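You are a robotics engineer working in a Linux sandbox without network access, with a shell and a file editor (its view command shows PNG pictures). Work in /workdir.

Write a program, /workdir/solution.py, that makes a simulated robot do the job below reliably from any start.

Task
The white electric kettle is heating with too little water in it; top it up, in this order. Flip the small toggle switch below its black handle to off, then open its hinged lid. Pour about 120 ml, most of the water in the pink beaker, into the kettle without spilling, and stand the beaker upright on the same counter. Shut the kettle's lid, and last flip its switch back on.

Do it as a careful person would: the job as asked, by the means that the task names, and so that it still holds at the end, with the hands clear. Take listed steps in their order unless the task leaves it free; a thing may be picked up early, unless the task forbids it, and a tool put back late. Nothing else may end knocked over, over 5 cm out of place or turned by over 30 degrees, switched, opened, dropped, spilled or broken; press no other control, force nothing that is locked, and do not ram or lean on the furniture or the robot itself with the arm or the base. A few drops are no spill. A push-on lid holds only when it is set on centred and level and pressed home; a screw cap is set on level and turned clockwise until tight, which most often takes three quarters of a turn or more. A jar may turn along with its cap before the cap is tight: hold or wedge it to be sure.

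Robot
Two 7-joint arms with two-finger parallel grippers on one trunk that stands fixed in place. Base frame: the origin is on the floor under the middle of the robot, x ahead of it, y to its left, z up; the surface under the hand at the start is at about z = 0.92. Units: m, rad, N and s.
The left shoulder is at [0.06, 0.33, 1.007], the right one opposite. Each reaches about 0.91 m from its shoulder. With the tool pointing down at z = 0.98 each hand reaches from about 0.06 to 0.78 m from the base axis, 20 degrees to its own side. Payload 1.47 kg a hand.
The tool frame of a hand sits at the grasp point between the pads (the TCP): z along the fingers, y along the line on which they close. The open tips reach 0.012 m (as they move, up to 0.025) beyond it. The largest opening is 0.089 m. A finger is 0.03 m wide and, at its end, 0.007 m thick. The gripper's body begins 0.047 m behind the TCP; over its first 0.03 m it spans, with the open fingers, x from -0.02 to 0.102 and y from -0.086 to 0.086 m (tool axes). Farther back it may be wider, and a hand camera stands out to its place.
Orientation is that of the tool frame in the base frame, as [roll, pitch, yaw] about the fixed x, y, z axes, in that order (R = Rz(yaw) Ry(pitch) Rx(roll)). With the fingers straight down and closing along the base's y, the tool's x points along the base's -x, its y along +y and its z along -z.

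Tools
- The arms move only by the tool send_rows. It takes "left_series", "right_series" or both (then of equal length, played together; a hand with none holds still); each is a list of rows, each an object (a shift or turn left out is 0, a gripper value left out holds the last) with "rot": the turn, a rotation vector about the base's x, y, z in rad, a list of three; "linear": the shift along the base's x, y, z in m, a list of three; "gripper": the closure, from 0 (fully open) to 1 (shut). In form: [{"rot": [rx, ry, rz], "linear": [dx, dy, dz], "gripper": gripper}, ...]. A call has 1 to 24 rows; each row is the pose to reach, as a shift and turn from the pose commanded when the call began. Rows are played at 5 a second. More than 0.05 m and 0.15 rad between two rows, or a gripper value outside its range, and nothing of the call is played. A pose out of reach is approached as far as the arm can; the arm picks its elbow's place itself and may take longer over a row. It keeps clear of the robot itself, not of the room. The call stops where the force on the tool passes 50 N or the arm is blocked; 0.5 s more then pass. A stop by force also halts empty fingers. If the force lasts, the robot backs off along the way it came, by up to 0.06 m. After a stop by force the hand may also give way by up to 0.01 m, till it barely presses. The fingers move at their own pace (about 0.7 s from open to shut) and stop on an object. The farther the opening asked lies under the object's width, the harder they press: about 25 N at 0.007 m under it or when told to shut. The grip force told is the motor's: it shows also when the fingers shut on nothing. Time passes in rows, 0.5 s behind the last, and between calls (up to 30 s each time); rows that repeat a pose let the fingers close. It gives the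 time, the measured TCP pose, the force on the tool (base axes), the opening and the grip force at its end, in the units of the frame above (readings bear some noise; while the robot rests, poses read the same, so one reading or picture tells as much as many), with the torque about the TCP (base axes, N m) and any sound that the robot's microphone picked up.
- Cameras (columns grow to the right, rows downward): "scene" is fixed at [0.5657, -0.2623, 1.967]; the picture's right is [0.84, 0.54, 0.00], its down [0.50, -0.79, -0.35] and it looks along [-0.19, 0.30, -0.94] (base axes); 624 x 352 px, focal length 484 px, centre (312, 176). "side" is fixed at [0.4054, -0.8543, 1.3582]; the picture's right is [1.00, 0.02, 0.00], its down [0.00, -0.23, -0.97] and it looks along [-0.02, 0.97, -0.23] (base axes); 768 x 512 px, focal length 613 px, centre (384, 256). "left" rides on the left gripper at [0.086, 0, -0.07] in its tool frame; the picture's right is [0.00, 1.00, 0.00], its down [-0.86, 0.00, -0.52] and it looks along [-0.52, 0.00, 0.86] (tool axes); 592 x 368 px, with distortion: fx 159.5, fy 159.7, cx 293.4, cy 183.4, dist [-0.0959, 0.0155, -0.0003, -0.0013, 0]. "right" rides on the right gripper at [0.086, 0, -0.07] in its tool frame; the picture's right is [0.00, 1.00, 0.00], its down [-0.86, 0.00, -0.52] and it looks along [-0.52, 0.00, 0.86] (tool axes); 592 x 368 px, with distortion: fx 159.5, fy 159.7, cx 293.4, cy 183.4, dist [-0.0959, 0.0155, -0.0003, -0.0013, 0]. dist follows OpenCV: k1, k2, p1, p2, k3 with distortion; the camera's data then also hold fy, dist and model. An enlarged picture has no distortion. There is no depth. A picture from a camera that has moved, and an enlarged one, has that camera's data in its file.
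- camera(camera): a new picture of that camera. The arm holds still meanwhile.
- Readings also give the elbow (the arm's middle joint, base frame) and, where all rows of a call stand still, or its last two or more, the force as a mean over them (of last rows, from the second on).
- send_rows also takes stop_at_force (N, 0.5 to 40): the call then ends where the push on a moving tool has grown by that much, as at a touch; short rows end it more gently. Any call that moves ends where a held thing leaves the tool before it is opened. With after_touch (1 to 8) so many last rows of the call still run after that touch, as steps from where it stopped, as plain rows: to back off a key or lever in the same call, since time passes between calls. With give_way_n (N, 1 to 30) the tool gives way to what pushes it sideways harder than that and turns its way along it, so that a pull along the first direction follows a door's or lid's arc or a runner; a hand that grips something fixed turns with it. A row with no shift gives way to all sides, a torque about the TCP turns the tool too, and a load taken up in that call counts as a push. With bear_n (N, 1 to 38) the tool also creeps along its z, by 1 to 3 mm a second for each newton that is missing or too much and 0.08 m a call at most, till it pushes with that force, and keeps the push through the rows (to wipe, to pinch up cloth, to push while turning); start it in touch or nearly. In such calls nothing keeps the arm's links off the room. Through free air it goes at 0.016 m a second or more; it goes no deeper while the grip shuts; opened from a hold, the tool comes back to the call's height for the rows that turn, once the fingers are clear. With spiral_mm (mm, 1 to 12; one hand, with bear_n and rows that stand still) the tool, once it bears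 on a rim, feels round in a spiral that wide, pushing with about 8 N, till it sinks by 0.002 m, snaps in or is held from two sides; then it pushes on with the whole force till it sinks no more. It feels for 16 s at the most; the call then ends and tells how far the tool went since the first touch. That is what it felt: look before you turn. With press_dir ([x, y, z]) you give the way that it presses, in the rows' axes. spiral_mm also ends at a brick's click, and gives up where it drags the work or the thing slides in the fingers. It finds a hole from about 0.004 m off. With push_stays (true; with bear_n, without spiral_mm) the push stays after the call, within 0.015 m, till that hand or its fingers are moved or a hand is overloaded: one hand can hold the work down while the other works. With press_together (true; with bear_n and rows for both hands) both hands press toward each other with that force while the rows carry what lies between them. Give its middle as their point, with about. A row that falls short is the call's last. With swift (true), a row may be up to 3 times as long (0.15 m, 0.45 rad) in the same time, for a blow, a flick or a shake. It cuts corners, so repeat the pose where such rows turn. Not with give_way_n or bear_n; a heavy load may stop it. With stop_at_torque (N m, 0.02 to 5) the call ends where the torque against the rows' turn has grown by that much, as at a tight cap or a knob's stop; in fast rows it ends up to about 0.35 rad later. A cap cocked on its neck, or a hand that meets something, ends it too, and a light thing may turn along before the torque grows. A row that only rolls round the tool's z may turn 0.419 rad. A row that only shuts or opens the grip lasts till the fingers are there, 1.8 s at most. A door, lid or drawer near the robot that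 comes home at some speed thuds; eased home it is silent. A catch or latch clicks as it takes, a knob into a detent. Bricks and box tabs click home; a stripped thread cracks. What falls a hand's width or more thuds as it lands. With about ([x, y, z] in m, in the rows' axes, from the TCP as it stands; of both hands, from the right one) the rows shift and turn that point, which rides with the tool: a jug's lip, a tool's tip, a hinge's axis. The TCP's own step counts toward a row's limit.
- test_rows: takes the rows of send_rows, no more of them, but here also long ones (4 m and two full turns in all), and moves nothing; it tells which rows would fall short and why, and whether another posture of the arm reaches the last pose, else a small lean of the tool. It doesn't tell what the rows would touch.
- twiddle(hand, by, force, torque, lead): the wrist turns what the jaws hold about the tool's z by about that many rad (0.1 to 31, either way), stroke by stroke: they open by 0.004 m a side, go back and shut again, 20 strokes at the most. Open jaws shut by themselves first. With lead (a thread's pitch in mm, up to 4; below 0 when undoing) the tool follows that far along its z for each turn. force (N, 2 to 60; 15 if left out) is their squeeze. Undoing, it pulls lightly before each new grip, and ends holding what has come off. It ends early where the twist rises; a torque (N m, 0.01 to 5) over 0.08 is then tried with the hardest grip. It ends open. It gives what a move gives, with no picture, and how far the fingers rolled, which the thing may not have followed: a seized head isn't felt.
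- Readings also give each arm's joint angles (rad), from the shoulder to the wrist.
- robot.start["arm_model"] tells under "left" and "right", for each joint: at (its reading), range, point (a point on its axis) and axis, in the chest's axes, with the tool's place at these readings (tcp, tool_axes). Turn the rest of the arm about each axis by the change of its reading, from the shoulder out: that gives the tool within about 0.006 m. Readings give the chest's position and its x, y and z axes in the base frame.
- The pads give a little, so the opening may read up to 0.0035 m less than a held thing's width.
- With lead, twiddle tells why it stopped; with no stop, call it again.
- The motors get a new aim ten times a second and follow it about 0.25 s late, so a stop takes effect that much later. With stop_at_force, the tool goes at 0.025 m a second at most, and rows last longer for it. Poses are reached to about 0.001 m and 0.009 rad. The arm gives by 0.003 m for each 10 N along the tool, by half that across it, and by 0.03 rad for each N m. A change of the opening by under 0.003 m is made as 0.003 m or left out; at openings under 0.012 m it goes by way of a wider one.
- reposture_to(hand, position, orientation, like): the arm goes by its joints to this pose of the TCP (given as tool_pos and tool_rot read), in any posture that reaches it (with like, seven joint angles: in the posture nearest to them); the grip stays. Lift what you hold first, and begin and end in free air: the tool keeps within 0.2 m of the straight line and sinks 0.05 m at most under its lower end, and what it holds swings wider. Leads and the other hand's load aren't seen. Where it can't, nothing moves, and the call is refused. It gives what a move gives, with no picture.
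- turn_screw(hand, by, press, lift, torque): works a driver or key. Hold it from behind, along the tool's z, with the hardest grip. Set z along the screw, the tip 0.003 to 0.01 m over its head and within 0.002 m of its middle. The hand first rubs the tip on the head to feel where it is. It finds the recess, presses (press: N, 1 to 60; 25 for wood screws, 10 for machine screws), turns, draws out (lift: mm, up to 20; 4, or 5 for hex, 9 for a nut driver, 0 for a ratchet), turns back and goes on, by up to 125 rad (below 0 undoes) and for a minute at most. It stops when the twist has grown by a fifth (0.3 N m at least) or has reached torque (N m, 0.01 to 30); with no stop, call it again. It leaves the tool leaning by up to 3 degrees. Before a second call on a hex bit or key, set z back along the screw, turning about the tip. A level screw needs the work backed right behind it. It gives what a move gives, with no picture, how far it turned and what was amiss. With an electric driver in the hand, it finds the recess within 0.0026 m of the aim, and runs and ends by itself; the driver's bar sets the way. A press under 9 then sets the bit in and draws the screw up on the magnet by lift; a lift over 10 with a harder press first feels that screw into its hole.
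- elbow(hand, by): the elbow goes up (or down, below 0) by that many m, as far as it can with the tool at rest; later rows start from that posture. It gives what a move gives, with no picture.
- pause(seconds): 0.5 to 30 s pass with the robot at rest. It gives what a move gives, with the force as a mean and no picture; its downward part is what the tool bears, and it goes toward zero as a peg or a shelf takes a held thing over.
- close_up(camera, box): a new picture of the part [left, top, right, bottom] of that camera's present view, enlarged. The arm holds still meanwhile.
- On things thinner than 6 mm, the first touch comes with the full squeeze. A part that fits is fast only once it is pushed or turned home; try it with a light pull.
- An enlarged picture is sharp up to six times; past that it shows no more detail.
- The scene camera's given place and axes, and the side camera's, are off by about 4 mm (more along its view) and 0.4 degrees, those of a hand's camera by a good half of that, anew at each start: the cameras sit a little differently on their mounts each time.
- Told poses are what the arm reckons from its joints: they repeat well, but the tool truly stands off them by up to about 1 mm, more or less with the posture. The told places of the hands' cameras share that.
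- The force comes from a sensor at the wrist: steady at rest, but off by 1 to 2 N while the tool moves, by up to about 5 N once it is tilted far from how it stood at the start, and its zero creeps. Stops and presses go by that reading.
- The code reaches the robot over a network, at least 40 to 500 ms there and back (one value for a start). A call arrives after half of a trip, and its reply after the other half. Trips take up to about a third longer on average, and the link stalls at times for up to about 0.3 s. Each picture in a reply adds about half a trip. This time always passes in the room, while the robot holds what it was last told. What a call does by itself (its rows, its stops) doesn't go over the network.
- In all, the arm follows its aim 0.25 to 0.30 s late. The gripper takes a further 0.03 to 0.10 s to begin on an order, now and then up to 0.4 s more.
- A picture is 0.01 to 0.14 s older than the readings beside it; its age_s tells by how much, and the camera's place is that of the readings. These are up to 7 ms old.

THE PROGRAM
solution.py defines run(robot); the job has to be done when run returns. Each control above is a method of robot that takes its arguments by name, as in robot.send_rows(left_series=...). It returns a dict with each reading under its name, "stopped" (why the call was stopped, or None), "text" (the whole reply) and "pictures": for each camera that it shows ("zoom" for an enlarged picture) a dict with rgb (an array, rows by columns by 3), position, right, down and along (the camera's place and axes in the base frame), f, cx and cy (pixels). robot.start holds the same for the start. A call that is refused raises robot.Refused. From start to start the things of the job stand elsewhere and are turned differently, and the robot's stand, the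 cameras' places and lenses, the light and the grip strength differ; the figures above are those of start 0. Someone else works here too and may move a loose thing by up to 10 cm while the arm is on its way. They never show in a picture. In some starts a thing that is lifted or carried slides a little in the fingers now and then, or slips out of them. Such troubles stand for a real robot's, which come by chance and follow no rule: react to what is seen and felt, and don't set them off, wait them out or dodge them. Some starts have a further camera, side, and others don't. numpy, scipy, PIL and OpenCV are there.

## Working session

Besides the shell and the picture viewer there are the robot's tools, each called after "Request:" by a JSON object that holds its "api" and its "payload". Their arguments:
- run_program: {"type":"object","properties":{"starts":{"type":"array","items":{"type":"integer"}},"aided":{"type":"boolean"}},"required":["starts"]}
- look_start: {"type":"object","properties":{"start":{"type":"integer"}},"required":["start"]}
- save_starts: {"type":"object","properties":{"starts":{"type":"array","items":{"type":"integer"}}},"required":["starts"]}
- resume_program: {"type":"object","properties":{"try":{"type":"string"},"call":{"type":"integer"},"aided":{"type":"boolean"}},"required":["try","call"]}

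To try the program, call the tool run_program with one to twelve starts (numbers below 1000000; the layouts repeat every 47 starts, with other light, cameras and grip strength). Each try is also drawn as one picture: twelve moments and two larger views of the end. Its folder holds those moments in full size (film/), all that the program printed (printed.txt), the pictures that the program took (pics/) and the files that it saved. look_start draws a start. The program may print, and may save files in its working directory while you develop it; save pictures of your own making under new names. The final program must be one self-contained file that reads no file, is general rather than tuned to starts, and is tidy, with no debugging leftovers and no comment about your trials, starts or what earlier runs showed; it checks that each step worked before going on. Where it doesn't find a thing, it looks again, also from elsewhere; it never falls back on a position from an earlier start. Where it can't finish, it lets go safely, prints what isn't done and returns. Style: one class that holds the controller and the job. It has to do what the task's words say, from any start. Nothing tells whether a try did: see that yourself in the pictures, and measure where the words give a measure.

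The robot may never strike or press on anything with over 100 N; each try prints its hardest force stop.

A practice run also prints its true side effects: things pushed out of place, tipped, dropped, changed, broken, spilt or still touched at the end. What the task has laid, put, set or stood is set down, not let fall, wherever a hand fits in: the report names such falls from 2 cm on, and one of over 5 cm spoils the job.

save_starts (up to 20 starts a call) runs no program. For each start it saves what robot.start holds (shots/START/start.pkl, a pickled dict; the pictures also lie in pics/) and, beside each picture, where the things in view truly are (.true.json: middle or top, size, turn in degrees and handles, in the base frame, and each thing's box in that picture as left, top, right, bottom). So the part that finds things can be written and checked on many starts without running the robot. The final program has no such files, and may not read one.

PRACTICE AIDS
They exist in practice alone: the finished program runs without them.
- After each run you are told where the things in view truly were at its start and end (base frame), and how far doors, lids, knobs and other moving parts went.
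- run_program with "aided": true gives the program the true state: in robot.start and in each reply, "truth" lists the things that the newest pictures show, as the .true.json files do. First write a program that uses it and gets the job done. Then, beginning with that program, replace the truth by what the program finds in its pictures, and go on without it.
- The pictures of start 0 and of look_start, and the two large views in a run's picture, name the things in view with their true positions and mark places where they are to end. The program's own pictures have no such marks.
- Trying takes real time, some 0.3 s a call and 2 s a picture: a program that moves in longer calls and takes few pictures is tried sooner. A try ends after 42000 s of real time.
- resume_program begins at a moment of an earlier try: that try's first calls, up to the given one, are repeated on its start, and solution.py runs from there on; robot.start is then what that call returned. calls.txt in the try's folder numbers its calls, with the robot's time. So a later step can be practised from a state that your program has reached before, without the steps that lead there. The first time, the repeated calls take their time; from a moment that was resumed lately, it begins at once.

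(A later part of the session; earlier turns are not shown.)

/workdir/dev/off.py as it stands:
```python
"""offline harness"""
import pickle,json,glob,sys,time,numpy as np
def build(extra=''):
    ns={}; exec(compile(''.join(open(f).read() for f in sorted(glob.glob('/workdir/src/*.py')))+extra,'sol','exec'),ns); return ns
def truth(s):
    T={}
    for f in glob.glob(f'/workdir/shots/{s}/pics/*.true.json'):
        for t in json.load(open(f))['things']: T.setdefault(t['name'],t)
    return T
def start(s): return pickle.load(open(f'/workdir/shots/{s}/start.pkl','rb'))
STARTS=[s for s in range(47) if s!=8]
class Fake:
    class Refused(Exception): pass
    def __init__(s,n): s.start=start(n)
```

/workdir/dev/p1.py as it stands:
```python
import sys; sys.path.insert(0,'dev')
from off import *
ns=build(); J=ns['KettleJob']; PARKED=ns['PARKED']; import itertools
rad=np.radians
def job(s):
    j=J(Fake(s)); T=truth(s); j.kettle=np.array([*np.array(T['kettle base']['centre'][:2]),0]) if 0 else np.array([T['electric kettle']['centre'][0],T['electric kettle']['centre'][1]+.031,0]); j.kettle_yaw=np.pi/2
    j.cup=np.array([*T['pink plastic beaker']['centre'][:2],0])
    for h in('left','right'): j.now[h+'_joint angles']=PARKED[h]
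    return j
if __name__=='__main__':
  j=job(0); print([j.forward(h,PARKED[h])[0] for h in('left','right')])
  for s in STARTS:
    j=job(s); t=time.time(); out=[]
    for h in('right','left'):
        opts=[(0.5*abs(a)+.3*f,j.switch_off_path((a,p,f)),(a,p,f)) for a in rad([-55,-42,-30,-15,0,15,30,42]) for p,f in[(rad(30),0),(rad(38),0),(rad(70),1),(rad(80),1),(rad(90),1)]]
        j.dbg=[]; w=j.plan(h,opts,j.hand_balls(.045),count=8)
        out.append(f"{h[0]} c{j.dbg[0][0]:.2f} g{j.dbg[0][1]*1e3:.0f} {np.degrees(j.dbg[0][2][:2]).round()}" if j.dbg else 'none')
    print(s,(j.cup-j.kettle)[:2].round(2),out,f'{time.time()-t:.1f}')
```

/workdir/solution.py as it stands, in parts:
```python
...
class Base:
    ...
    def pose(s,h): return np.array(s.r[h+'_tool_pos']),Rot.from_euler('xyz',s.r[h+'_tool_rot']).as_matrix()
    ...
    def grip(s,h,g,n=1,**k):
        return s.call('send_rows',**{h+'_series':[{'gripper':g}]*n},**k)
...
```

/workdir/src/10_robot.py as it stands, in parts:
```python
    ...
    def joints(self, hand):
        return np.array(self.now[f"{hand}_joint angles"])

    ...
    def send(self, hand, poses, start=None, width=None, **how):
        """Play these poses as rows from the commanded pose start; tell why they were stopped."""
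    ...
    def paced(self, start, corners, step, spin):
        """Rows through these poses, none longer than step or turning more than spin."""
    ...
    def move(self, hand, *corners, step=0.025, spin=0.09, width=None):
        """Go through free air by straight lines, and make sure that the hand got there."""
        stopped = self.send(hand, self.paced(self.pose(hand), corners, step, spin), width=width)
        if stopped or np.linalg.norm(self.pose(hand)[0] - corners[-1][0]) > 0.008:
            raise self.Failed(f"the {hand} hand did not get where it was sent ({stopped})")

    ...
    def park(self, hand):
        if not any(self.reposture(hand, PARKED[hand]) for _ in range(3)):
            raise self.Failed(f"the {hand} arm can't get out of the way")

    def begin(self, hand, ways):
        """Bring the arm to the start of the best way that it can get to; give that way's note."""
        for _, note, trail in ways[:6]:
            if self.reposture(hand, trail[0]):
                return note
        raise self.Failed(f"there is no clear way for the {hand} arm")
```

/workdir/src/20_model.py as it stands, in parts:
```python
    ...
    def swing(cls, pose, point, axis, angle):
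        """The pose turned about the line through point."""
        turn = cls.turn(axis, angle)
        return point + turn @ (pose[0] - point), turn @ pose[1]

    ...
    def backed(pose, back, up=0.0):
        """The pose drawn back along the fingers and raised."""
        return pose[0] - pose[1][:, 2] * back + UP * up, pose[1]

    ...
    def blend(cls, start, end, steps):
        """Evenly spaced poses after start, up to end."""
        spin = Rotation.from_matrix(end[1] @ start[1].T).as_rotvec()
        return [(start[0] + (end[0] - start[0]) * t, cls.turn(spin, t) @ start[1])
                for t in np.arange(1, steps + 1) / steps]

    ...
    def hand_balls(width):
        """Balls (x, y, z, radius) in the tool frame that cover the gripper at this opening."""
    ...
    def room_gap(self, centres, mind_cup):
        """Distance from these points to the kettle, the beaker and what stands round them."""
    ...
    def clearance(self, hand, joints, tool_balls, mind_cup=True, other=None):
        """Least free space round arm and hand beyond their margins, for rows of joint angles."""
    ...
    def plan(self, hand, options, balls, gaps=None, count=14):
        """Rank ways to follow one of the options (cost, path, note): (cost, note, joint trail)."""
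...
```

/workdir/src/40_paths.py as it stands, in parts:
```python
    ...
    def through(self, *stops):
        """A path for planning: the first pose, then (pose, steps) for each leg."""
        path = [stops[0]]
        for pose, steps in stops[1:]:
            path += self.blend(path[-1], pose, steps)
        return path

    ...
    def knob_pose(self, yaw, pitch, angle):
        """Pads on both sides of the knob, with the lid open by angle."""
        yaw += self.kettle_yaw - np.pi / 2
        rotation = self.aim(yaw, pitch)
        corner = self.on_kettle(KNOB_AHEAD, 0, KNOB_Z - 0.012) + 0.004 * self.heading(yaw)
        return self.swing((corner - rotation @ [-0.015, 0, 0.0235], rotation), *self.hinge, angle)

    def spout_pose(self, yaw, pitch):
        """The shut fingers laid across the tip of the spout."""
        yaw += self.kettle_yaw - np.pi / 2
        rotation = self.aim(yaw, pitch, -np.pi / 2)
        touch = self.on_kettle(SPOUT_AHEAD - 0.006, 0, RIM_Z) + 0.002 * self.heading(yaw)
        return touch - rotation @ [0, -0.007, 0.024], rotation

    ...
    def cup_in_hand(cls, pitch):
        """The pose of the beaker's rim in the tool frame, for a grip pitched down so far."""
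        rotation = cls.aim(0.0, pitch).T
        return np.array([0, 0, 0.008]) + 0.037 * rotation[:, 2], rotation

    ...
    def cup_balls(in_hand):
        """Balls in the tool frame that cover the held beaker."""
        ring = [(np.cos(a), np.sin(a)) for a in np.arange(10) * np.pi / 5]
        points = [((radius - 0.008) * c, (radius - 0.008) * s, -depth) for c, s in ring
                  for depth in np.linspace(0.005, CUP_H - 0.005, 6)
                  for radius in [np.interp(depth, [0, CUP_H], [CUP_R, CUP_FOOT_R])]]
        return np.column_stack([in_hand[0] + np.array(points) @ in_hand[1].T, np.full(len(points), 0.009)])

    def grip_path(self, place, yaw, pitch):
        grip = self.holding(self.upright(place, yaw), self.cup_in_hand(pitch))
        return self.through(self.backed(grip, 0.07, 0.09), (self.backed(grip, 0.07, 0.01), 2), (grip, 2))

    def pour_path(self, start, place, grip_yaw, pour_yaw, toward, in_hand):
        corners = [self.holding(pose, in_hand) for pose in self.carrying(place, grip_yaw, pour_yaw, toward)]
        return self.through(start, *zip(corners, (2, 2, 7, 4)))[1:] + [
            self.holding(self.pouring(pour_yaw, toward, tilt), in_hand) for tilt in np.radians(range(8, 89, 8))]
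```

```bash
cd /workdir; cat > dev/p2.py <<'E'
import sys; sys.path.insert(0,'dev')
from p1 import *
seen=set()
for s in STARTS:
    j=job(s); key=tuple(j.kettle.round(2))
    if key in seen and s not in (21,1,30): continue
    seen.add(key); t=time.time()
    opts=[]
    angs=rad(np.arange(8,81,8))
    for y,p in itertools.product(rad([15,25,35,45]),rad([25,35])):
        k=j.knob_pose(y,p,0); e=j.knob_pose(y,p,angs[-1])
        path=j.through(j.backed(k,.06,.07),(j.backed(k,.06,.02),1),(k,2))+[j.knob_pose(y,p,a) for a in angs]+j.blend(e,j.backed(e,.08),2)
        opts.append((0,path,(y,p)))
    balls=j.hand_balls(.045); far=balls[balls[:,2]<-.03]
    def gaps(note,way):
        g=[]
        for a,q in zip([0]*4+list(angs)+[angs[-1]]*2,way):
            j.lid_angle=a; g.append(j.clearance('right',q[None],far)[0])
        j.lid_angle=0; return min(g)
    j.plan('right',opts,None,gaps); R=j.dbg
    res=[]
    for c,g,n,tr in R[:12]:
        o2=[]
        for y,p in itertools.product(rad([-25,-35,-45,-55]),rad([15,25,35])):
            k=j.spout_pose(y,p); o2.append((0,j.through(j.backed(k,.05,.07),(j.backed(k,.05,.02),1),(k,2)),(y,p)))
        b2=j.hand_balls(0); b2=b2[b2[:,2]<-.03]
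        j.now['right_joint angles']=tr[3]; j.now['right_width']=.045; j.dbg=[]
        j.plan('left',o2,b2,count=6); j.now['right_joint angles']=PARKED['right']
        if j.dbg: res.append((c+j.dbg[0][0],g,j.dbg[0][1],np.degrees(n).round(),np.degrees(j.dbg[0][2]).round(),tr[3].round(1)))
    res.sort(key=lambda r:r[0])
    print(s,key[:2],len(R),[f'c{r[0]:.2f} g{r[1]*1e3:.0f} g{r[2]*1e3:.0f} {r[3]} {r[4]} {r[5]}' for r in res[:1]],f'{time.time()-t:.1f}')
E
python3 dev/p2.py | sed 's/np.float64//g'
cat > dev/p3.py <<'E'
import sys; sys.path.insert(0,'dev')
from p1 import *
for s in STARTS[::2]+[43,41,15]:
    j=job(s); t=time.time(); j.lid_angle=rad(82)
    sh=j.arms['left']['points'][1]; bear=np.arctan2(*(j.cup-sh)[1::-1])
    opts=[]
    for gy,p,py,tw in itertools.product(bear+rad([-20,0,20,40]),rad([25,30]),rad([-30,-45,-60,-75]),rad([-45,-60,-75])):
        g=j.grip_path(j.cup,gy,p); ih=j.cup_in_hand(p)
        opts.append((0,g+j.pour_path(g[-1],j.cup,gy,py,tw,ih),(gy-bear,p,py,tw)))
    op=j.hand_balls(.089); cl=j.hand_balls(.066)
    def gaps(n,way):
        cup=j.cup; a=j.clearance('left',way[:5],op,mind_cup=False).min(); j.cup=None
        b=j.clearance('left',way[5:],np.vstack([cl,j.cup_balls(j.cup_in_hand(n[1]))])).min(); j.cup=cup
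        return min(a,b)
    j.dbg=[]; j.plan('left',opts,None,gaps,count=6); R=j.dbg
    print(s,j.kettle[:2].round(2),j.cup[:2],len(R),[f'c{r[0]:.2f} g{r[1]*1e3:.0f} {np.degrees(r[2]).round()}' for r in R[:2]],R[0][3][4].round(1) if R else '',f'{time.time()-t:.1f}')
E
python3 dev/p3.py
```

```text
0 ((0.66), (0.07)) 31 ['c3.11 g1 g26 [15. 25.] [-55.  35.] [-1.5 -0.5  2.   1.7 -0.1  0.1  0.6]'] 1.2
1 ((0.71), (0.07)) 34 ['c9.50 g-6 g35 [25. 25.] [-55.  25.] [ 0.5  0.4  0.   1.5 -0.7  0.1  0.7]'] 1.2
3 ((0.66), (0.12)) 23 ['c3.04 g1 g26 [15. 25.] [-55.  35.] [-1.6 -0.6  2.1  1.6 -0.   0.2  0.6]'] 1.1
9 ((0.71), (0.12)) 27 ['c3.04 g1 g26 [15. 25.] [-55.  35.] [ 1.1  0.6 -0.7  1.3 -0.3  0.3  0.7]'] 1.2
15 ((0.76), (0.07)) 37 ['c8.87 g-6 g35 [25. 25.] [-55.  25.] [ 0.8  0.6 -0.3  1.3  0.1  0.1  0.1]'] 1.3
18 ((0.66), (0.02)) 44 ['c3.28 g0 g29 [15. 25.] [-55.  25.] [-1.7 -0.2  2.2  1.8 -0.8  0.1  1. ]'] 1.4
21 ((0.66), (0.07)) 31 ['c3.10 g1 g26 [15. 25.] [-55.  35.] [-1.5 -0.5  2.   1.7 -0.1  0.1  0.6]'] 1.3
26 ((0.71), (0.02)) 42 ['c5.36 g-2 g29 [15. 25.] [-55.  25.] [ 2.7 -0.7 -1.8  1.5 -1.7  0.8  1.2]'] 1.4
30 ((0.66), (0.02)) 43 ['c3.28 g0 g29 [15. 25.] [-55.  25.] [-1.7 -0.2  2.2  1.8 -0.8  0.1  1. ]'] 1.4
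43 ((0.71), (-0.08)) 46 ['c3.11 g1 g33 [15. 25.] [-55.  15.] [ 0.2  0.2  0.1  1.8 -0.9  0.1  0.9]'] 1.5
0 [0.66 0.07] [ 0.362 -0.225] 231 ['c0.60 g12 [-20.  25. -75. -60.]', 'c0.60 g12 [-20.  25. -75. -45.]'] [ 0.5  0.2  0.6  2.1  2.1  0.3 -2.4] 1.3
2 [0.66 0.07] [ 0.449 -0.164] 251 ['c0.59 g12 [-20.  25. -75. -45.]', 'c0.59 g12 [-20.  25. -75. -60.]'] [ 0.1  0.2  0.8  2.1  2.1  0.3 -2.4] 1.2
4 [0.71 0.07] [ 0.508 -0.162] 185 ['c0.64 g12 [-20.  25. -75. -45.]', 'c0.70 g12 [-20.  25. -75. -60.]'] [ 0.2  0.3  0.7  1.9  2.1  0.2 -2.4] 1.0
6 [0.66 0.12] [ 0.406 -0.117] 189 ['c0.90 g12 [-20.  25. -75. -60.]', 'c0.94 g12 [-20.  25. -75. -45.]'] [ 0.5 -0.   0.4  2.3  2.1  0.5 -2.4] 1.0
9 [0.71 0.12] [ 0.5   -0.155] 199 ['c0.64 g12 [-20.  25. -75. -45.]', 'c0.67 g12 [-20.  30. -60. -75.]'] [ 0.2  0.3  0.7  2.   2.1  0.3 -2.4] 1.0
11 [0.66 0.07] [ 0.334 -0.067] 36 ['c1.29 g12 [ 40.  30. -75. -75.]', 'c1.33 g12 [ 40.  30. -75. -75.]'] [ 0.4 -0.3  0.8  2.5 -1.4  0.6  2. ] 0.4
13 [0.66 0.12] [ 0.386 -0.106] 156 ['c0.99 g12 [ 40.  30. -60. -75.]', 'c0.99 g12 [ 40.  30. -60. -75.]'] [ 0.  -0.1  1.1  2.3 -1.5  0.7  2.1] 0.9
15 [0.76 0.07] [ 0.486 -0.259] 135 ['c0.74 g12 [-20.  30. -60. -75.]', 'c0.78 g12 [ 40.  30. -60. -75.]'] [ 0.2  0.7  1.   1.8  0.8 -0.1 -1.4] 0.8
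17 [0.66 0.07] [ 0.374 -0.022] 20 ['c1.37 g12 [ 40.  30. -75. -75.]', 'c1.39 g12 [ 40.  30. -75. -75.]'] [ 0.4 -0.3  0.7  2.6 -1.4  0.6  2. ] 0.3
19 [0.66 0.07] [ 0.441 -0.058] 157 ['c0.95 g12 [ 40.  30. -75. -75.]', 'c0.95 g12 [ 40.  30. -75. -75.]'] [ 0.2 -0.   0.8  2.3 -1.5  0.7  2.1] 0.9
21 [0.66 0.07] [ 0.474 -0.054] 205 ['c0.91 g12 [-20.  25. -75. -60.]', 'c0.92 g12 [-20.  25. -75. -45.]'] [ 0.5 -0.   0.2  2.3  2.1  0.4 -2.4] 1.1
23 [0.66 0.12] [ 0.458 -0.128] 253 ['c0.58 g12 [-20.  25. -75. -45.]', 'c0.59 g12 [-20.  25. -75. -60.]'] [ 0.1  0.1  0.7  2.2  2.1  0.4 -2.4] 1.3
25 [0.71 0.07] [ 0.497 -0.111] 178 ['c0.63 g12 [-20.  25. -75. -45.]', 'c0.70 g12 [-20.  25. -75. -60.]'] [ 0.2  0.2  0.6  2.1  2.1  0.3 -2.4] 1.0
27 [0.71 0.07] [ 0.519 -0.219] 200 ['c0.68 g12 [-20.  25. -75. -45.]', 'c0.70 g12 [-20.  25. -75. -60.]'] [ 0.3  0.5  0.7  1.7  1.9  0.1 -2.3] 1.0
29 [0.66 0.02] [ 0.373 -0.345] 203 ['c0.58 g12 [-20.  30. -60. -75.]', 'c0.59 g12 [-20.  30. -75. -60.]'] [ 1.   0.5  0.2  1.6  1.6  0.3 -1.8] 1.0
31 [0.66 0.07] [ 0.39  -0.118] 174 ['c0.95 g12 [-20.  25. -75. -45.]', 'c0.97 g12 [ 40.  30. -75. -75.]'] [ 1.  -0.1 -0.1  2.4  2.1  0.4 -2.4] 0.9
33 [0.66 0.12] [ 0.345 -0.046] 26 ['c1.39 g12 [ 40.  30. -75. -75.]', 'c1.42 g12 [ 40.  30. -75. -75.]'] [ 0.4 -0.4  0.7  2.6 -1.3  0.6  2. ] 0.4
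35 [0.66 0.02] [ 0.335 -0.167] 192 ['c0.86 g12 [ 40.  30. -75. -75.]', 'c0.90 g12 [-20.  25. -75. -45.]'] [ 0.2  0.1  1.1  2.2 -1.6  0.8  2.1] 1.0
37 [0.66 0.07] [ 0.413 -0.264] 197 ['c0.60 g12 [-20.  25. -75. -45.]', 'c0.62 g12 [-20.  25. -75. -60.]'] [ 0.9  0.3  0.1  1.9  2.   0.4 -2.2] 1.0
39 [0.71 0.02] [ 0.445 -0.308] 201 ['c0.59 g12 [-20.  30. -60. -75.]', 'c0.64 g12 [ 40.  30. -60. -75.]'] [ 1.   0.5  0.   1.6  1.6  0.3 -1.8] 1.0
41 [0.76 0.07] [ 0.474 -0.242] 130 ['c0.75 g12 [-20.  30. -60. -75.]', 'c0.77 g12 [ 40.  30. -60. -75.]'] [ 0.1  0.6  1.1  1.8  1.2 -0.1 -1.8] 0.8
43 [ 0.71 -0.08] [ 0.405 -0.402] 127 ['c0.61 g12 [-20.  25. -60. -75.]', 'c0.63 g12 [-20.  30. -60. -75.]'] [ 0.7  0.8  0.6  1.4  1.2  0.1 -1.7] 0.8
45 [0.66 0.02] [ 0.327 -0.132] 112 ['c0.92 g12 [ 40.  30. -75. -75.]', 'c0.92 g12 [ 40.  30. -75. -75.]'] [-0.1 -0.3  1.3  2.4 -1.3  0.5  2. ] 0.7
43 [ 0.71 -0.08] [ 0.405 -0.402] 127 ['c0.61 g12 [-20.  25. -60. -75.]', 'c0.63 g12 [-20.  30. -60. -75.]'] [ 0.7  0.8  0.6  1.4  1.2  0.1 -1.7] 0.8
41 [0.76 0.07] [ 0.474 -0.242] 130 ['c0.75 g12 [-20.  30. -60. -75.]', 'c0.77 g12 [ 40.  30. -60. -75.]'] [ 0.1  0.6  1.1  1.8  1.2 -0.1 -1.8] 0.8
15 [0.76 0.07] [ 0.486 -0.259] 135 ['c0.74 g12 [-20.  30. -60. -75.]', 'c0.78 g12 [ 40.  30. -60. -75.]'] [ 0.2  0.7  1.   1.8  0.8 -0.1 -1.4] 0.8
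```

```bash
cd /workdir; cat > dev/p2b.py <<'E'
import sys; sys.path.insert(0,'dev')
from p1 import *
j=job(15); j.cup=None
angs=rad(np.arange(0,81,16))
balls=j.hand_balls(.045); far=balls[balls[:,2]<-.03]
for y,p in itertools.product(rad([5,15,25,35]),rad([25,30,35,42])):
    o=[]
    for a in angs:
        P,R=j.knob_pose(y,p,a); j.lid_angle=a; g=j.room_gap(P+far[:,:3]@R.T,False)-far[:,3]; o.append(f'{g.min()*1e3:.0f}{(far[g.argmin(),:3]*1e3).round().astype(int).tolist() if a in (0,angs[-1]) else ""}')
    print(np.degrees([y,p]).round(),o,'wrist',(P-R[:,2]*.247-j.kettle).round(2))
E
python3 dev/p2b.py
```

```text
[ 5. 25.] ['35[0, 51, -41]', '35', '35', '35', '35', '33[92, 0, -80]'] wrist [-0.23 -0.19  1.21]
[ 5. 30.] ['39[0, 51, -41]', '39', '39', '39', '39', '30[92, 0, -80]'] wrist [-0.22 -0.21  1.22]
[ 5. 35.] ['43[0, 51, -41]', '43', '43', '43', '43', '28[92, 0, -80]'] wrist [-0.21 -0.23  1.22]
[ 5. 42.] ['48[0, 51, -41]', '48', '48', '48', '43', '26[92, 0, -80]'] wrist [-0.19 -0.25  1.23]
[15. 25.] ['35[0, 51, -41]', '35', '35', '35', '31', '21[0, 65, -51]'] wrist [-0.23 -0.19  1.17]
[15. 30.] ['39[0, 51, -41]', '39', '39', '39', '32', '19[0, 65, -51]'] wrist [-0.22 -0.21  1.18]
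[15. 35.] ['43[0, 51, -41]', '43', '43', '43', '33', '18[0, 65, -51]'] wrist [-0.2  -0.23  1.19]
[15. 42.] ['48[0, 51, -41]', '48', '48', '48', '35', '17[0, 65, -51]'] wrist [-0.18 -0.26  1.2 ]
[25. 25.] ['35[0, 51, -41]', '35', '35', '34', '20', '7[0, 65, -51]'] wrist [-0.21 -0.2   1.13]
[25. 30.] ['39[0, 51, -41]', '39', '39', '38', '23', '7[0, 65, -51]'] wrist [-0.2  -0.22  1.14]
[25. 35.] ['43[0, 51, -41]', '43', '43', '42', '26', '9[0, 65, -51]'] wrist [-0.19 -0.24  1.15]
[25. 42.] ['48[0, 51, -41]', '48', '48', '48', '31', '12[0, 65, -51]'] wrist [-0.17 -0.26  1.17]
[35. 25.] ['35[0, 51, -41]', '35', '35', '30', '16', '0[0, 65, -51]'] wrist [-0.19 -0.21  1.1 ]
[35. 30.] ['39[0, 51, -41]', '39', '39', '35', '20', '3[0, 65, -51]'] wrist [-0.18 -0.23  1.11]
[35. 35.] ['43[0, 51, -41]', '43', '43', '41', '25', '7[0, 65, -51]'] wrist [-0.17 -0.24  1.12]
[35. 42.] ['48[0, 51, -41]', '48', '48', '48', '31', '12[0, 65, -51]'] wrist [-0.15 -0.27  1.14]
```

```bash
cd /workdir; sed -i 's/rad(\[15,25,35,45\]),rad(\[25,35\])/rad([0,10,20]),rad([25,35])/; s/j.blend(e,j.backed(e,.08),2)/j.blend(e,(e[0]+[-.06,-.025,.03],e[1]),2)/' dev/p2.py; python3 dev/p2.py | sed 's/np.float64//g'
```

```text
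0 ((0.66), (0.07)) 32 ['c1.01 g9 g25 [10. 25.] [-55.  15.] [-1.5 -0.5  1.9  1.7 -0.2  0.2  0.8]'] 1.2
1 ((0.71), (0.07)) 27 ['c1.27 g13 g10 [ 0. 25.] [-55.  15.] [ 1.2  0.6 -0.8  1.3 -0.6  0.5  1.1]'] 1.1
3 ((0.66), (0.12)) 25 ['c1.01 g9 g25 [10. 25.] [-55.  15.] [-1.6 -0.6  2.   1.5 -0.1  0.3  0.8]'] 1.1
9 ((0.71), (0.12)) 19 ['c1.23 g13 g10 [ 0. 25.] [-55.  15.] [ 1.1  0.7 -0.6  1.1 -0.6  0.6  1.1]'] 1.0
15 ((0.76), (0.07)) 18 ['c1.18 g13 g10 [ 0. 25.] [-55.  15.] [ 1.   0.7 -0.7  1.1 -0.4  0.5  1. ]'] 1.0
18 ((0.66), (0.02)) 45 ['c1.02 g9 g25 [10. 25.] [-55.  15.] [-1.4 -0.6  1.7  1.8  0.3  0.1  0.3]'] 1.4
21 ((0.66), (0.07)) 32 ['c1.01 g9 g25 [10. 25.] [-55.  15.] [-1.5 -0.5  1.9  1.7 -0.2  0.2  0.8]'] 1.2
26 ((0.71), (0.02)) 33 ['c1.22 g13 g10 [ 0. 25.] [-55.  15.] [ 1.3  0.5 -0.9  1.5 -0.6  0.4  1.1]'] 1.1
30 ((0.66), (0.02)) 44 ['c1.02 g9 g25 [10. 25.] [-55.  15.] [-1.4 -0.6  1.7  1.8  0.3  0.1  0.3]'] 1.4
43 ((0.71), (-0.08)) 40 ['c0.98 g9 g25 [10. 25.] [-55.  15.] [ 0.   0.2  0.3  1.8 -1.1  0.2  1.2]'] 1.3
```

```bash
cd /workdir; cat > dev/e4.py <<'E'

class Dev(KettleJob):
    def __init__(s,robot):
        super().__init__(robot); s.T={}; s.note(robot.start); s.n=0
    def note(s,o):
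        for t in o.get('truth') or []: s.T[t['name']]=t
    def call(s,c,**k):
        s.n+=1; o=super().call(c,**k); s.note(o); return o
    def show(s,h,tag=''):
        r=s.now; k=s.T['electric kettle']
        print(s.n,tag,'t',r['time_s'],r[h+'_tool_pos'],'F',r[h+'_wrist_force'],'w',r[h+'_width'],'Fo',r[('left' if h=='right' else 'right')+'_wrist_force'],'K',k['centre'],k['yaw'],k['tilt'],'lid',s.T['electric kettle lid']['now'],r['stopped'] or '')
    def sync(s):
        k=s.T['electric kettle']; s.kettle_yaw=np.radians(k['yaw'])+np.pi
        s.kettle=np.array([*k['centre'][:2],0])+.031*s.ahead; s.cup=np.array([*s.T['pink plastic beaker']['centre'][:2],0])
    def go(s):
        rad=np.radians; s.sync()
        for h in HANDS: s.park(h)
        angs=rad(np.arange(8,81,8)); opts=[]
        for y,p in itertools.product(rad([0,10,20]),rad([25,35])):
            k=s.knob_pose(y,p,0); e=s.knob_pose(y,p,angs[-1])
            path=s.through(s.backed(k,.06,.07),(s.backed(k,.06,.02),1),(k,2))+[s.knob_pose(y,p,a) for a in angs]+s.blend(e,(e[0]+[-.06,-.025,.03],e[1]),2)
            opts.append((abs(y-.17),path,(y,p)))
        balls=s.hand_balls(.045); far=balls[balls[:,2]<-.03]
        def gaps(note,way):
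            g=[]
            for a,q in zip([0]*4+list(angs)+[angs[-1]]*2,way):
                s.lid_angle=a; g.append(s.clearance('right',q[None],far)[0])
            s.lid_angle=0; return min(g)
        y,p=s.begin('right',s.plan('right',opts,None,gaps)); k=s.knob_pose(y,p,0); print(np.degrees([y,p]),s.joints('right'))
        s.move('right',s.backed(k,.06,.02),width=.045); s.move('right',k,step=.01)
        o2=[]
        for a,b in itertools.product(rad([-35,-45,-55]),rad([20,30])):
            t=s.spout_pose(a,b); o2.append((0,s.through(s.backed(t,.05,.07),(s.backed(t,.05,.02),1),(t,2)),(a,b)))
        b2=s.hand_balls(0); b2=b2[b2[:,2]<-.03]
        a,b=s.begin('left',s.plan('left',o2,b2)); t=s.spout_pose(a,b); print(np.degrees([a,b]),s.joints('left'),t[0])
        s.move('left',s.backed(t,.05,.02),width=0.0); s.move('left',s.backed(t,0,.008),step=.01); s.show('left','over')
        s.send('left',[s.pose('left')]*10,bear_n=15,press_dir=[0,0,-1],push_stays=True); s.show('left','bear')
        s.grip('right',.012,give_way_n=4); s.show('right','grip')
        if s.robot.start['time_s']==0: s.call('camera',camera='side')
        g=s.pose('right'); base=g
        for d in (1,2,3,4,5,6,8,10,13,16):
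            tgt=s.swing(g,*s.hinge,rad(d)); s.send('right',[tgt],start=base); base=tgt; s.show('right',d)
        s.move('left',s.backed(t,.02,.015),s.backed(t,.08,.05)); s.show('right','left off')
        for d in (40,60,80):
            tgt=s.swing(g,*s.hinge,rad(d)); s.send('right',s.paced(base,[s.swing(g,*s.hinge,rad(x)) for x in np.linspace(d-20,d,5)[1:]],.01,.09),start=base); base=tgt; s.show('right',d)
        s.grip('right',.045); e=s.pose('right'); s.move('right',(e[0]+[-.06,-.025,.03],e[1])); s.show('right','free')
def run(robot): Dev(robot).go()
E
cat src/*.py dev/e4.py > solution.py
```

```text
(no output)
```

Request:
{"api": "run_program", "payload": {"starts": [0,15], "aided": true}}

```text
start 0: the program crashed; ended at 39 s after 27 calls; force stops 0; side effects: kettle lid is still touched; picture: runs/008_start0/film.png
truly, at the start (base frame, m): electric kettle switch middle [0.564, 0.013, 0.949], turned to 14.0 degrees (shut 0.0, open 14.0); electric kettle lid middle [0.661, 0.065, 1.135], turned to -0.0 degrees (shut 0.0, open 82.0); pink plastic beaker middle [0.362, -0.225, 0.968], turned -80.0 degrees; electric kettle middle [0.66, 0.037, 1.034], turned -90.0 degrees; street counter top [0.4, 0.2, 0.92], turned 90.0 degrees; bread roll middle [0.396, 0.168, 0.944]; bread roll middle [0.401, 0.095, 0.944]; enamel plate middle [0.4, 0.13, 0.929], turned 90.0 degrees
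truly, at the end (base frame, m): electric kettle switch middle [0.565, 0.012, 0.949], turned to 14.0 degrees (shut 0.0, open 14.0); electric kettle lid middle [0.661, 0.063, 1.149], turned to 14.7 degrees (shut 0.0, open 82.0); pink plastic beaker middle [0.362, -0.225, 0.968], turned -80.0 degrees; electric kettle middle [0.66, 0.036, 1.034], turned -89.0 degrees; street counter top [0.4, 0.2, 0.92], turned 90.0 degrees; kettle base middle [0.66, 0.068, 0.931], turned -90.0 degrees; sandwich press lid middle [0.633, 0.4, 1.013], turned to -0.0 degrees (shut 0.0, open 100.0); sandwich press switch middle [0.519, 0.29, 0.948], turned to -7.0 degrees (shut -7.0, open 7.0); kettle base plug middle [0.881, -0.08, 1.08], turned -90.0 degrees; sandwich press plug middle [0.881, 0.23, 1.08], turned -90.0 degrees; kettle base cord middle [0.834, -0.028, 0.948]; sandwich press middle [0.656, 0.4, 0.954], turned -90.0 degrees; lowest louvre of the street window middle [0.935, 0.1, 1.37], turned to 35.0 degrees (shut 0.0, open 70.0); bread roll middle [0.396, 0.168, 0.944]; bread roll middle [0.401, 0.095, 0.944]; coffee maker tank middle [0.67, -0.245, 1.036], turned -90.0 degrees
truly, parts that move: electric kettle switch turns from 0 (shut) to 14 (open) degrees: 14 at the start, 14 to 14 on the way, 14 at the end; electric kettle lid turns from 0 (shut) to 82 (open) degrees: -0 at the start, -0 to 15 on the way, 14.7 at the end; lowest louvre of the street window turns from 0 (shut) to 70 (open) degrees: 35 at the start, 35 to 35 on the way, 35 at the end; sandwich press switch turns from -7 (shut) to 7 (open) degrees: -7 at the start, -7 to -7 on the way, -7 at the end; second louvre of the street window turns from 0 (shut) to 70 (open) degrees: 35 at the start, 35 to 35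 on the way, 35 at the end; sandwich press lid turns from 0 (shut) to 100 (open) degrees: -0 at the start, -0 to -0 on the way, -0 at the end
[-55.  20.] [-0.185 -0.122  0.141  1.874  1.286  0.983  0.014] [0.64958472 0.15587456 1.14678633]
13 over t 24.5 [0.6499, 0.1557, 1.1547] F [-1.1, 2.0, -0.2] w 0.0 Fo [0.3, 0.1, -0.1] K [0.66, 0.037, 1.034] -90.0 0 lid -0.0 
14 bear t 27.1 [0.6495, 0.1564, 1.1487] F [-3.5, 2.8, 15.0] w 0.0 Fo [0.0, 0.0, 0.0] K [0.66, 0.037, 1.034] -90.0 0 lid -0.0 
15 grip t 28.8 [0.6489, 0.0785, 1.1682] F [0.7, 1.9, 0.2] w 0.0236 Fo [-3.6, 2.6, 15.0] K [0.66, 0.036, 1.034] -90.0 0 lid 0.0 
17 1 t 29.8 [0.6489, 0.0784, 1.1682] F [0.0, 2.5, -1.3] w 0.0236 Fo [-3.1, 2.3, 14.6] K [0.66, 0.036, 1.034] -90.0 0 lid 0.1 
18 2 t 30.8 [0.6489, 0.0785, 1.1683] F [0.0, 2.6, -4.2] w 0.0236 Fo [-3.3, 2.5, 14.8] K [0.66, 0.036, 1.034] -90.0 0 lid 0.1 
19 3 t 31.6 [0.6489, 0.0782, 1.1685] F [-0.9, 2.2, -6.5] w 0.0236 Fo [-2.8, 2.4, 14.8] K [0.66, 0.036, 1.034] -90.0 0 lid 0.1 
20 4 t 32.4 [0.6491, 0.0778, 1.1689] F [-1.6, 2.8, -9.1] w 0.0236 Fo [-2.9, 2.2, 15.1] K [0.66, 0.036, 1.034] -90.0 0 lid 0.2 
21 5 t 33.2 [0.649, 0.077, 1.169] F [1.3, 4.3, -10.0] w 0.0236 Fo [-1.9, 1.6, 15.1] K [0.66, 0.036, 1.034] -90.0 0 lid 0.2 
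22 6 t 34.1 [0.649, 0.0767, 1.1692] F [1.7, 4.4, -11.2] w 0.0236 Fo [-1.8, 1.4, 15.1] K [0.66, 0.036, 1.034] -90.0 0 lid 0.2 
23 8 t 35.0 [0.6493, 0.0721, 1.1803] F [-1.7, -0.9, 1.4] w 0.0236 Fo [-0.4, 1.2, 14.8] K [0.661, 0.036, 1.034] -90.0 0 lid 8.5 
24 10 t 35.8 [0.6492, 0.0709, 1.182] F [0.5, -0.5, 2.8] w 0.0236 Fo [-0.9, 1.2, 14.8] K [0.661, 0.036, 1.034] -90.0 0 lid 10.0 
25 13 t 36.7 [0.6494, 0.0688, 1.1846] F [1.8, 0.6, 2.4] w 0.0236 Fo [-1.1, 1.2, 14.8] K [0.661, 0.036, 1.034] -90.0 0 lid 12.4 
26 16 t 37.5 [0.6494, 0.0666, 1.1873] F [1.2, 0.4, 2.3] w 0.0236 Fo [-1.0, 1.1, 14.9] K [0.661, 0.036, 1.034] -90.0 0 lid 15.0 
Traceback (most recent call last):
  File "solution.py", line 525, in run
    def run(robot): Dev(robot).go()
                    ~~~~~~~~~~~~~^^
  File "solution.py", line 521, in go
    s.move('left',s.backed(t,.02,.015),s.backed(t,.08,.05)); s.show('right','left off')
    ~~~~~~^^^^^^^^^^^^^^^^^^^^^^^^^^^^^^^^^^^^^^^^^^^^^^^^^
  File "solution.py", line 100, in move
    raise self.Failed(f"the {hand} hand did not get where it was sent ({stopped})")
<run_path>.KettleJob.Failed: the left hand did not get where it was sent (None)

start 15: the program crashed; ended at 39 s after 25 calls; force stops 0; side effects: kettle lid is still touched; picture: runs/008_start15/film.png
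truly, at the start (base frame, m): electric kettle switch middle [0.664, 0.013, 0.949], turned to 14.0 degrees (shut 0.0, open 14.0); electric kettle lid middle [0.761, 0.065, 1.135], turned to -0.0 degrees (shut 0.0, open 82.0); pink plastic beaker middle [0.486, -0.259, 0.968], turned -79.0 degrees; electric kettle middle [0.76, 0.037, 1.034], turned -90.0 degrees; street counter top [0.5, 0.2, 0.92], turned 90.0 degrees; bread roll middle [0.501, 0.095, 0.944]; bread roll middle [0.496, 0.168, 0.944]
truly, at the end (base frame, m): electric kettle switch middle [0.665, 0.014, 0.949], turned to 14.0 degrees (shut 0.0, open 14.0); electric kettle lid middle [0.76, 0.065, 1.15], turned to 14.8 degrees (shut 0.0, open 82.0); pink plastic beaker middle [0.486, -0.259, 0.968], turned -79.0 degrees; electric kettle middle [0.76, 0.038, 1.034], turned -89.0 degrees; street counter top [0.5, 0.2, 0.92], turned 90.0 degrees; kettle base middle [0.76, 0.068, 0.931], turned -90.0 degrees; sandwich press lid middle [0.733, 0.4, 1.013], turned to -0.0 degrees (shut 0.0, open 100.0); sandwich press switch middle [0.619, 0.29, 0.948], turned to -7.0 degrees (shut -7.0, open 7.0); kettle base plug middle [0.981, -0.08, 1.08], turned -90.0 degrees; sandwich press plug middle [0.981, 0.23, 1.08], turned -90.0 degrees; sandwich press middle [0.756, 0.4, 0.954], turned -90.0 degrees; kettle base cord middle [0.934, -0.028, 0.948]; lowest louvre of the street window middle [1.035, 0.1, 1.37], turned to 35.0 degrees (shut 0.0, open 70.0); bread roll middle [0.496, 0.168, 0.944]; bread roll middle [0.501, 0.095, 0.944]; coffee maker tank middle [0.77, -0.245, 1.036], turned -90.0 degrees
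truly, parts that move: electric kettle switch turns from 0 (shut) to 14 (open) degrees: 14 at the start, 14 to 14 on the way, 14 at the end; electric kettle lid turns from 0 (shut) to 82 (open) degrees: -0 at the start, -0 to 14.8 on the way, 14.8 at the end; sandwich press switch turns from -7 (shut) to 7 (open) degrees: -7 at the start, -7 to -7 on the way, -7 at the end; sandwich press lid turns from 0 (shut) to 100 (open) degrees: -0 at the start, -0 to -0 on the way, -0 at the end; lowest louvre of the street window turns from 0 (shut) to 70 (open) degrees: 35 at the start, 35 to 35 on the way, 35 at the end
115  0.229  0.105  1.478  1.22   0.963  0.077] [0.74958472 0.15587456 1.14678633]
11 over t 22.1 [0.7501, 0.1556, 1.1545] F [-0.4, -0.2, 0.6] w 0.0 Fo [-0.8, 0.1, 0.7] K [0.76, 0.037, 1.034] -90.0 0 lid -0.0 
12 bear t 24.9 [0.7496, 0.156, 1.1507] F [-1.6, 0.0, 15.0] w 0.0 Fo [-0.6, 0.0, 0.9] K [0.76, 0.037, 1.034] -90.0 0 lid -0.0 
13 grip t 26.8 [0.7488, 0.0781, 1.1696] F [-1.3, -2.2, 1.4] w 0.0236 Fo [-1.8, 0.3, 14.9] K [0.76, 0.036, 1.034] -90.0 0 lid -0.0 
15 1 t 28.2 [0.7488, 0.0781, 1.1696] F [-2.3, -1.4, 0.7] w 0.0236 Fo [-1.0, -0.1, 14.8] K [0.76, 0.036, 1.034] -90.0 0 lid 0.1 
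16 2 t 29.2 [0.7489, 0.0778, 1.1699] F [-2.3, -1.6, -0.9] w 0.0236 Fo [-1.3, 0.1, 14.9] K [0.76, 0.037, 1.034] -90.0 0 lid 0.1 
17 3 t 30.2 [0.749, 0.0776, 1.1701] F [-2.1, -0.2, -2.6] w 0.0236 Fo [-1.3, 0.8, 15.2] K [0.76, 0.037, 1.034] -90.0 0 lid 0.1 
18 4 t 31.2 [0.7489, 0.077, 1.1708] F [-2.0, -0.3, -4.8] w 0.0236 Fo [-1.6, -0.2, 14.9] K [0.76, 0.037, 1.034] -90.0 0 lid 0.8 
19 5 t 32.2 [0.7488, 0.0746, 1.176] F [-3.2, -2.1, -2.8] w 0.0236 Fo [0.5, 0.0, 15.0] K [0.76, 0.037, 1.034] -90.0 0 lid 4.6 
20 6 t 33.3 [0.749, 0.0739, 1.1771] F [-2.9, -2.3, -2.9] w 0.0236 Fo [0.6, -0.2, 14.9] K [0.76, 0.037, 1.034] -90.0 0 lid 5.5 
21 8 t 34.2 [0.7489, 0.0726, 1.1793] F [-2.7, -2.2, -1.6] w 0.0236 Fo [0.3, -0.1, 15.0] K [0.76, 0.037, 1.034] -90.0 0 lid 7.4 
22 10 t 35.2 [0.7491, 0.0713, 1.1814] F [-0.9, -2.1, -0.5] w 0.0236 Fo [0.8, -0.2, 14.8] K [0.761, 0.037, 1.034] -90.0 0 lid 9.1 
23 13 t 36.1 [0.7488, 0.0691, 1.1842] F [-1.1, -1.7, -0.1] w 0.0236 Fo [0.5, -0.2, 14.9] K [0.761, 0.037, 1.034] -90.0 0 lid 11.8 
24 16 t 37.1 [0.749, 0.0664, 1.1875] F [0.3, -1.7, 1.3] w 0.0236 Fo [0.5, -0.1, 15.1] K [0.761, 0.037, 1.034] -90.0 0 lid 14.6 
Traceback (most recent call last):
  File "solution.py", line 525, in run
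    def run(robot): Dev(robot).go()
                    ~~~~~~~~~~~~~^^
  File "solution.py", line 521, in go
    s.move('left',s.backed(t,.02,.015),s.backed(t,.08,.05)); s.show('right','left off')
    ~~~~~~^^^^^^^^^^^^^^^^^^^^^^^^^^^^^^^^^^^^^^^^^^^^^^^^^
  File "solution.py", line 100, in move
    raise self.Failed(f"the {hand} hand did not get where it was sent ({stopped})")
<run_path>.KettleJob.Failed: the left hand did not get where it was sent (None)
```

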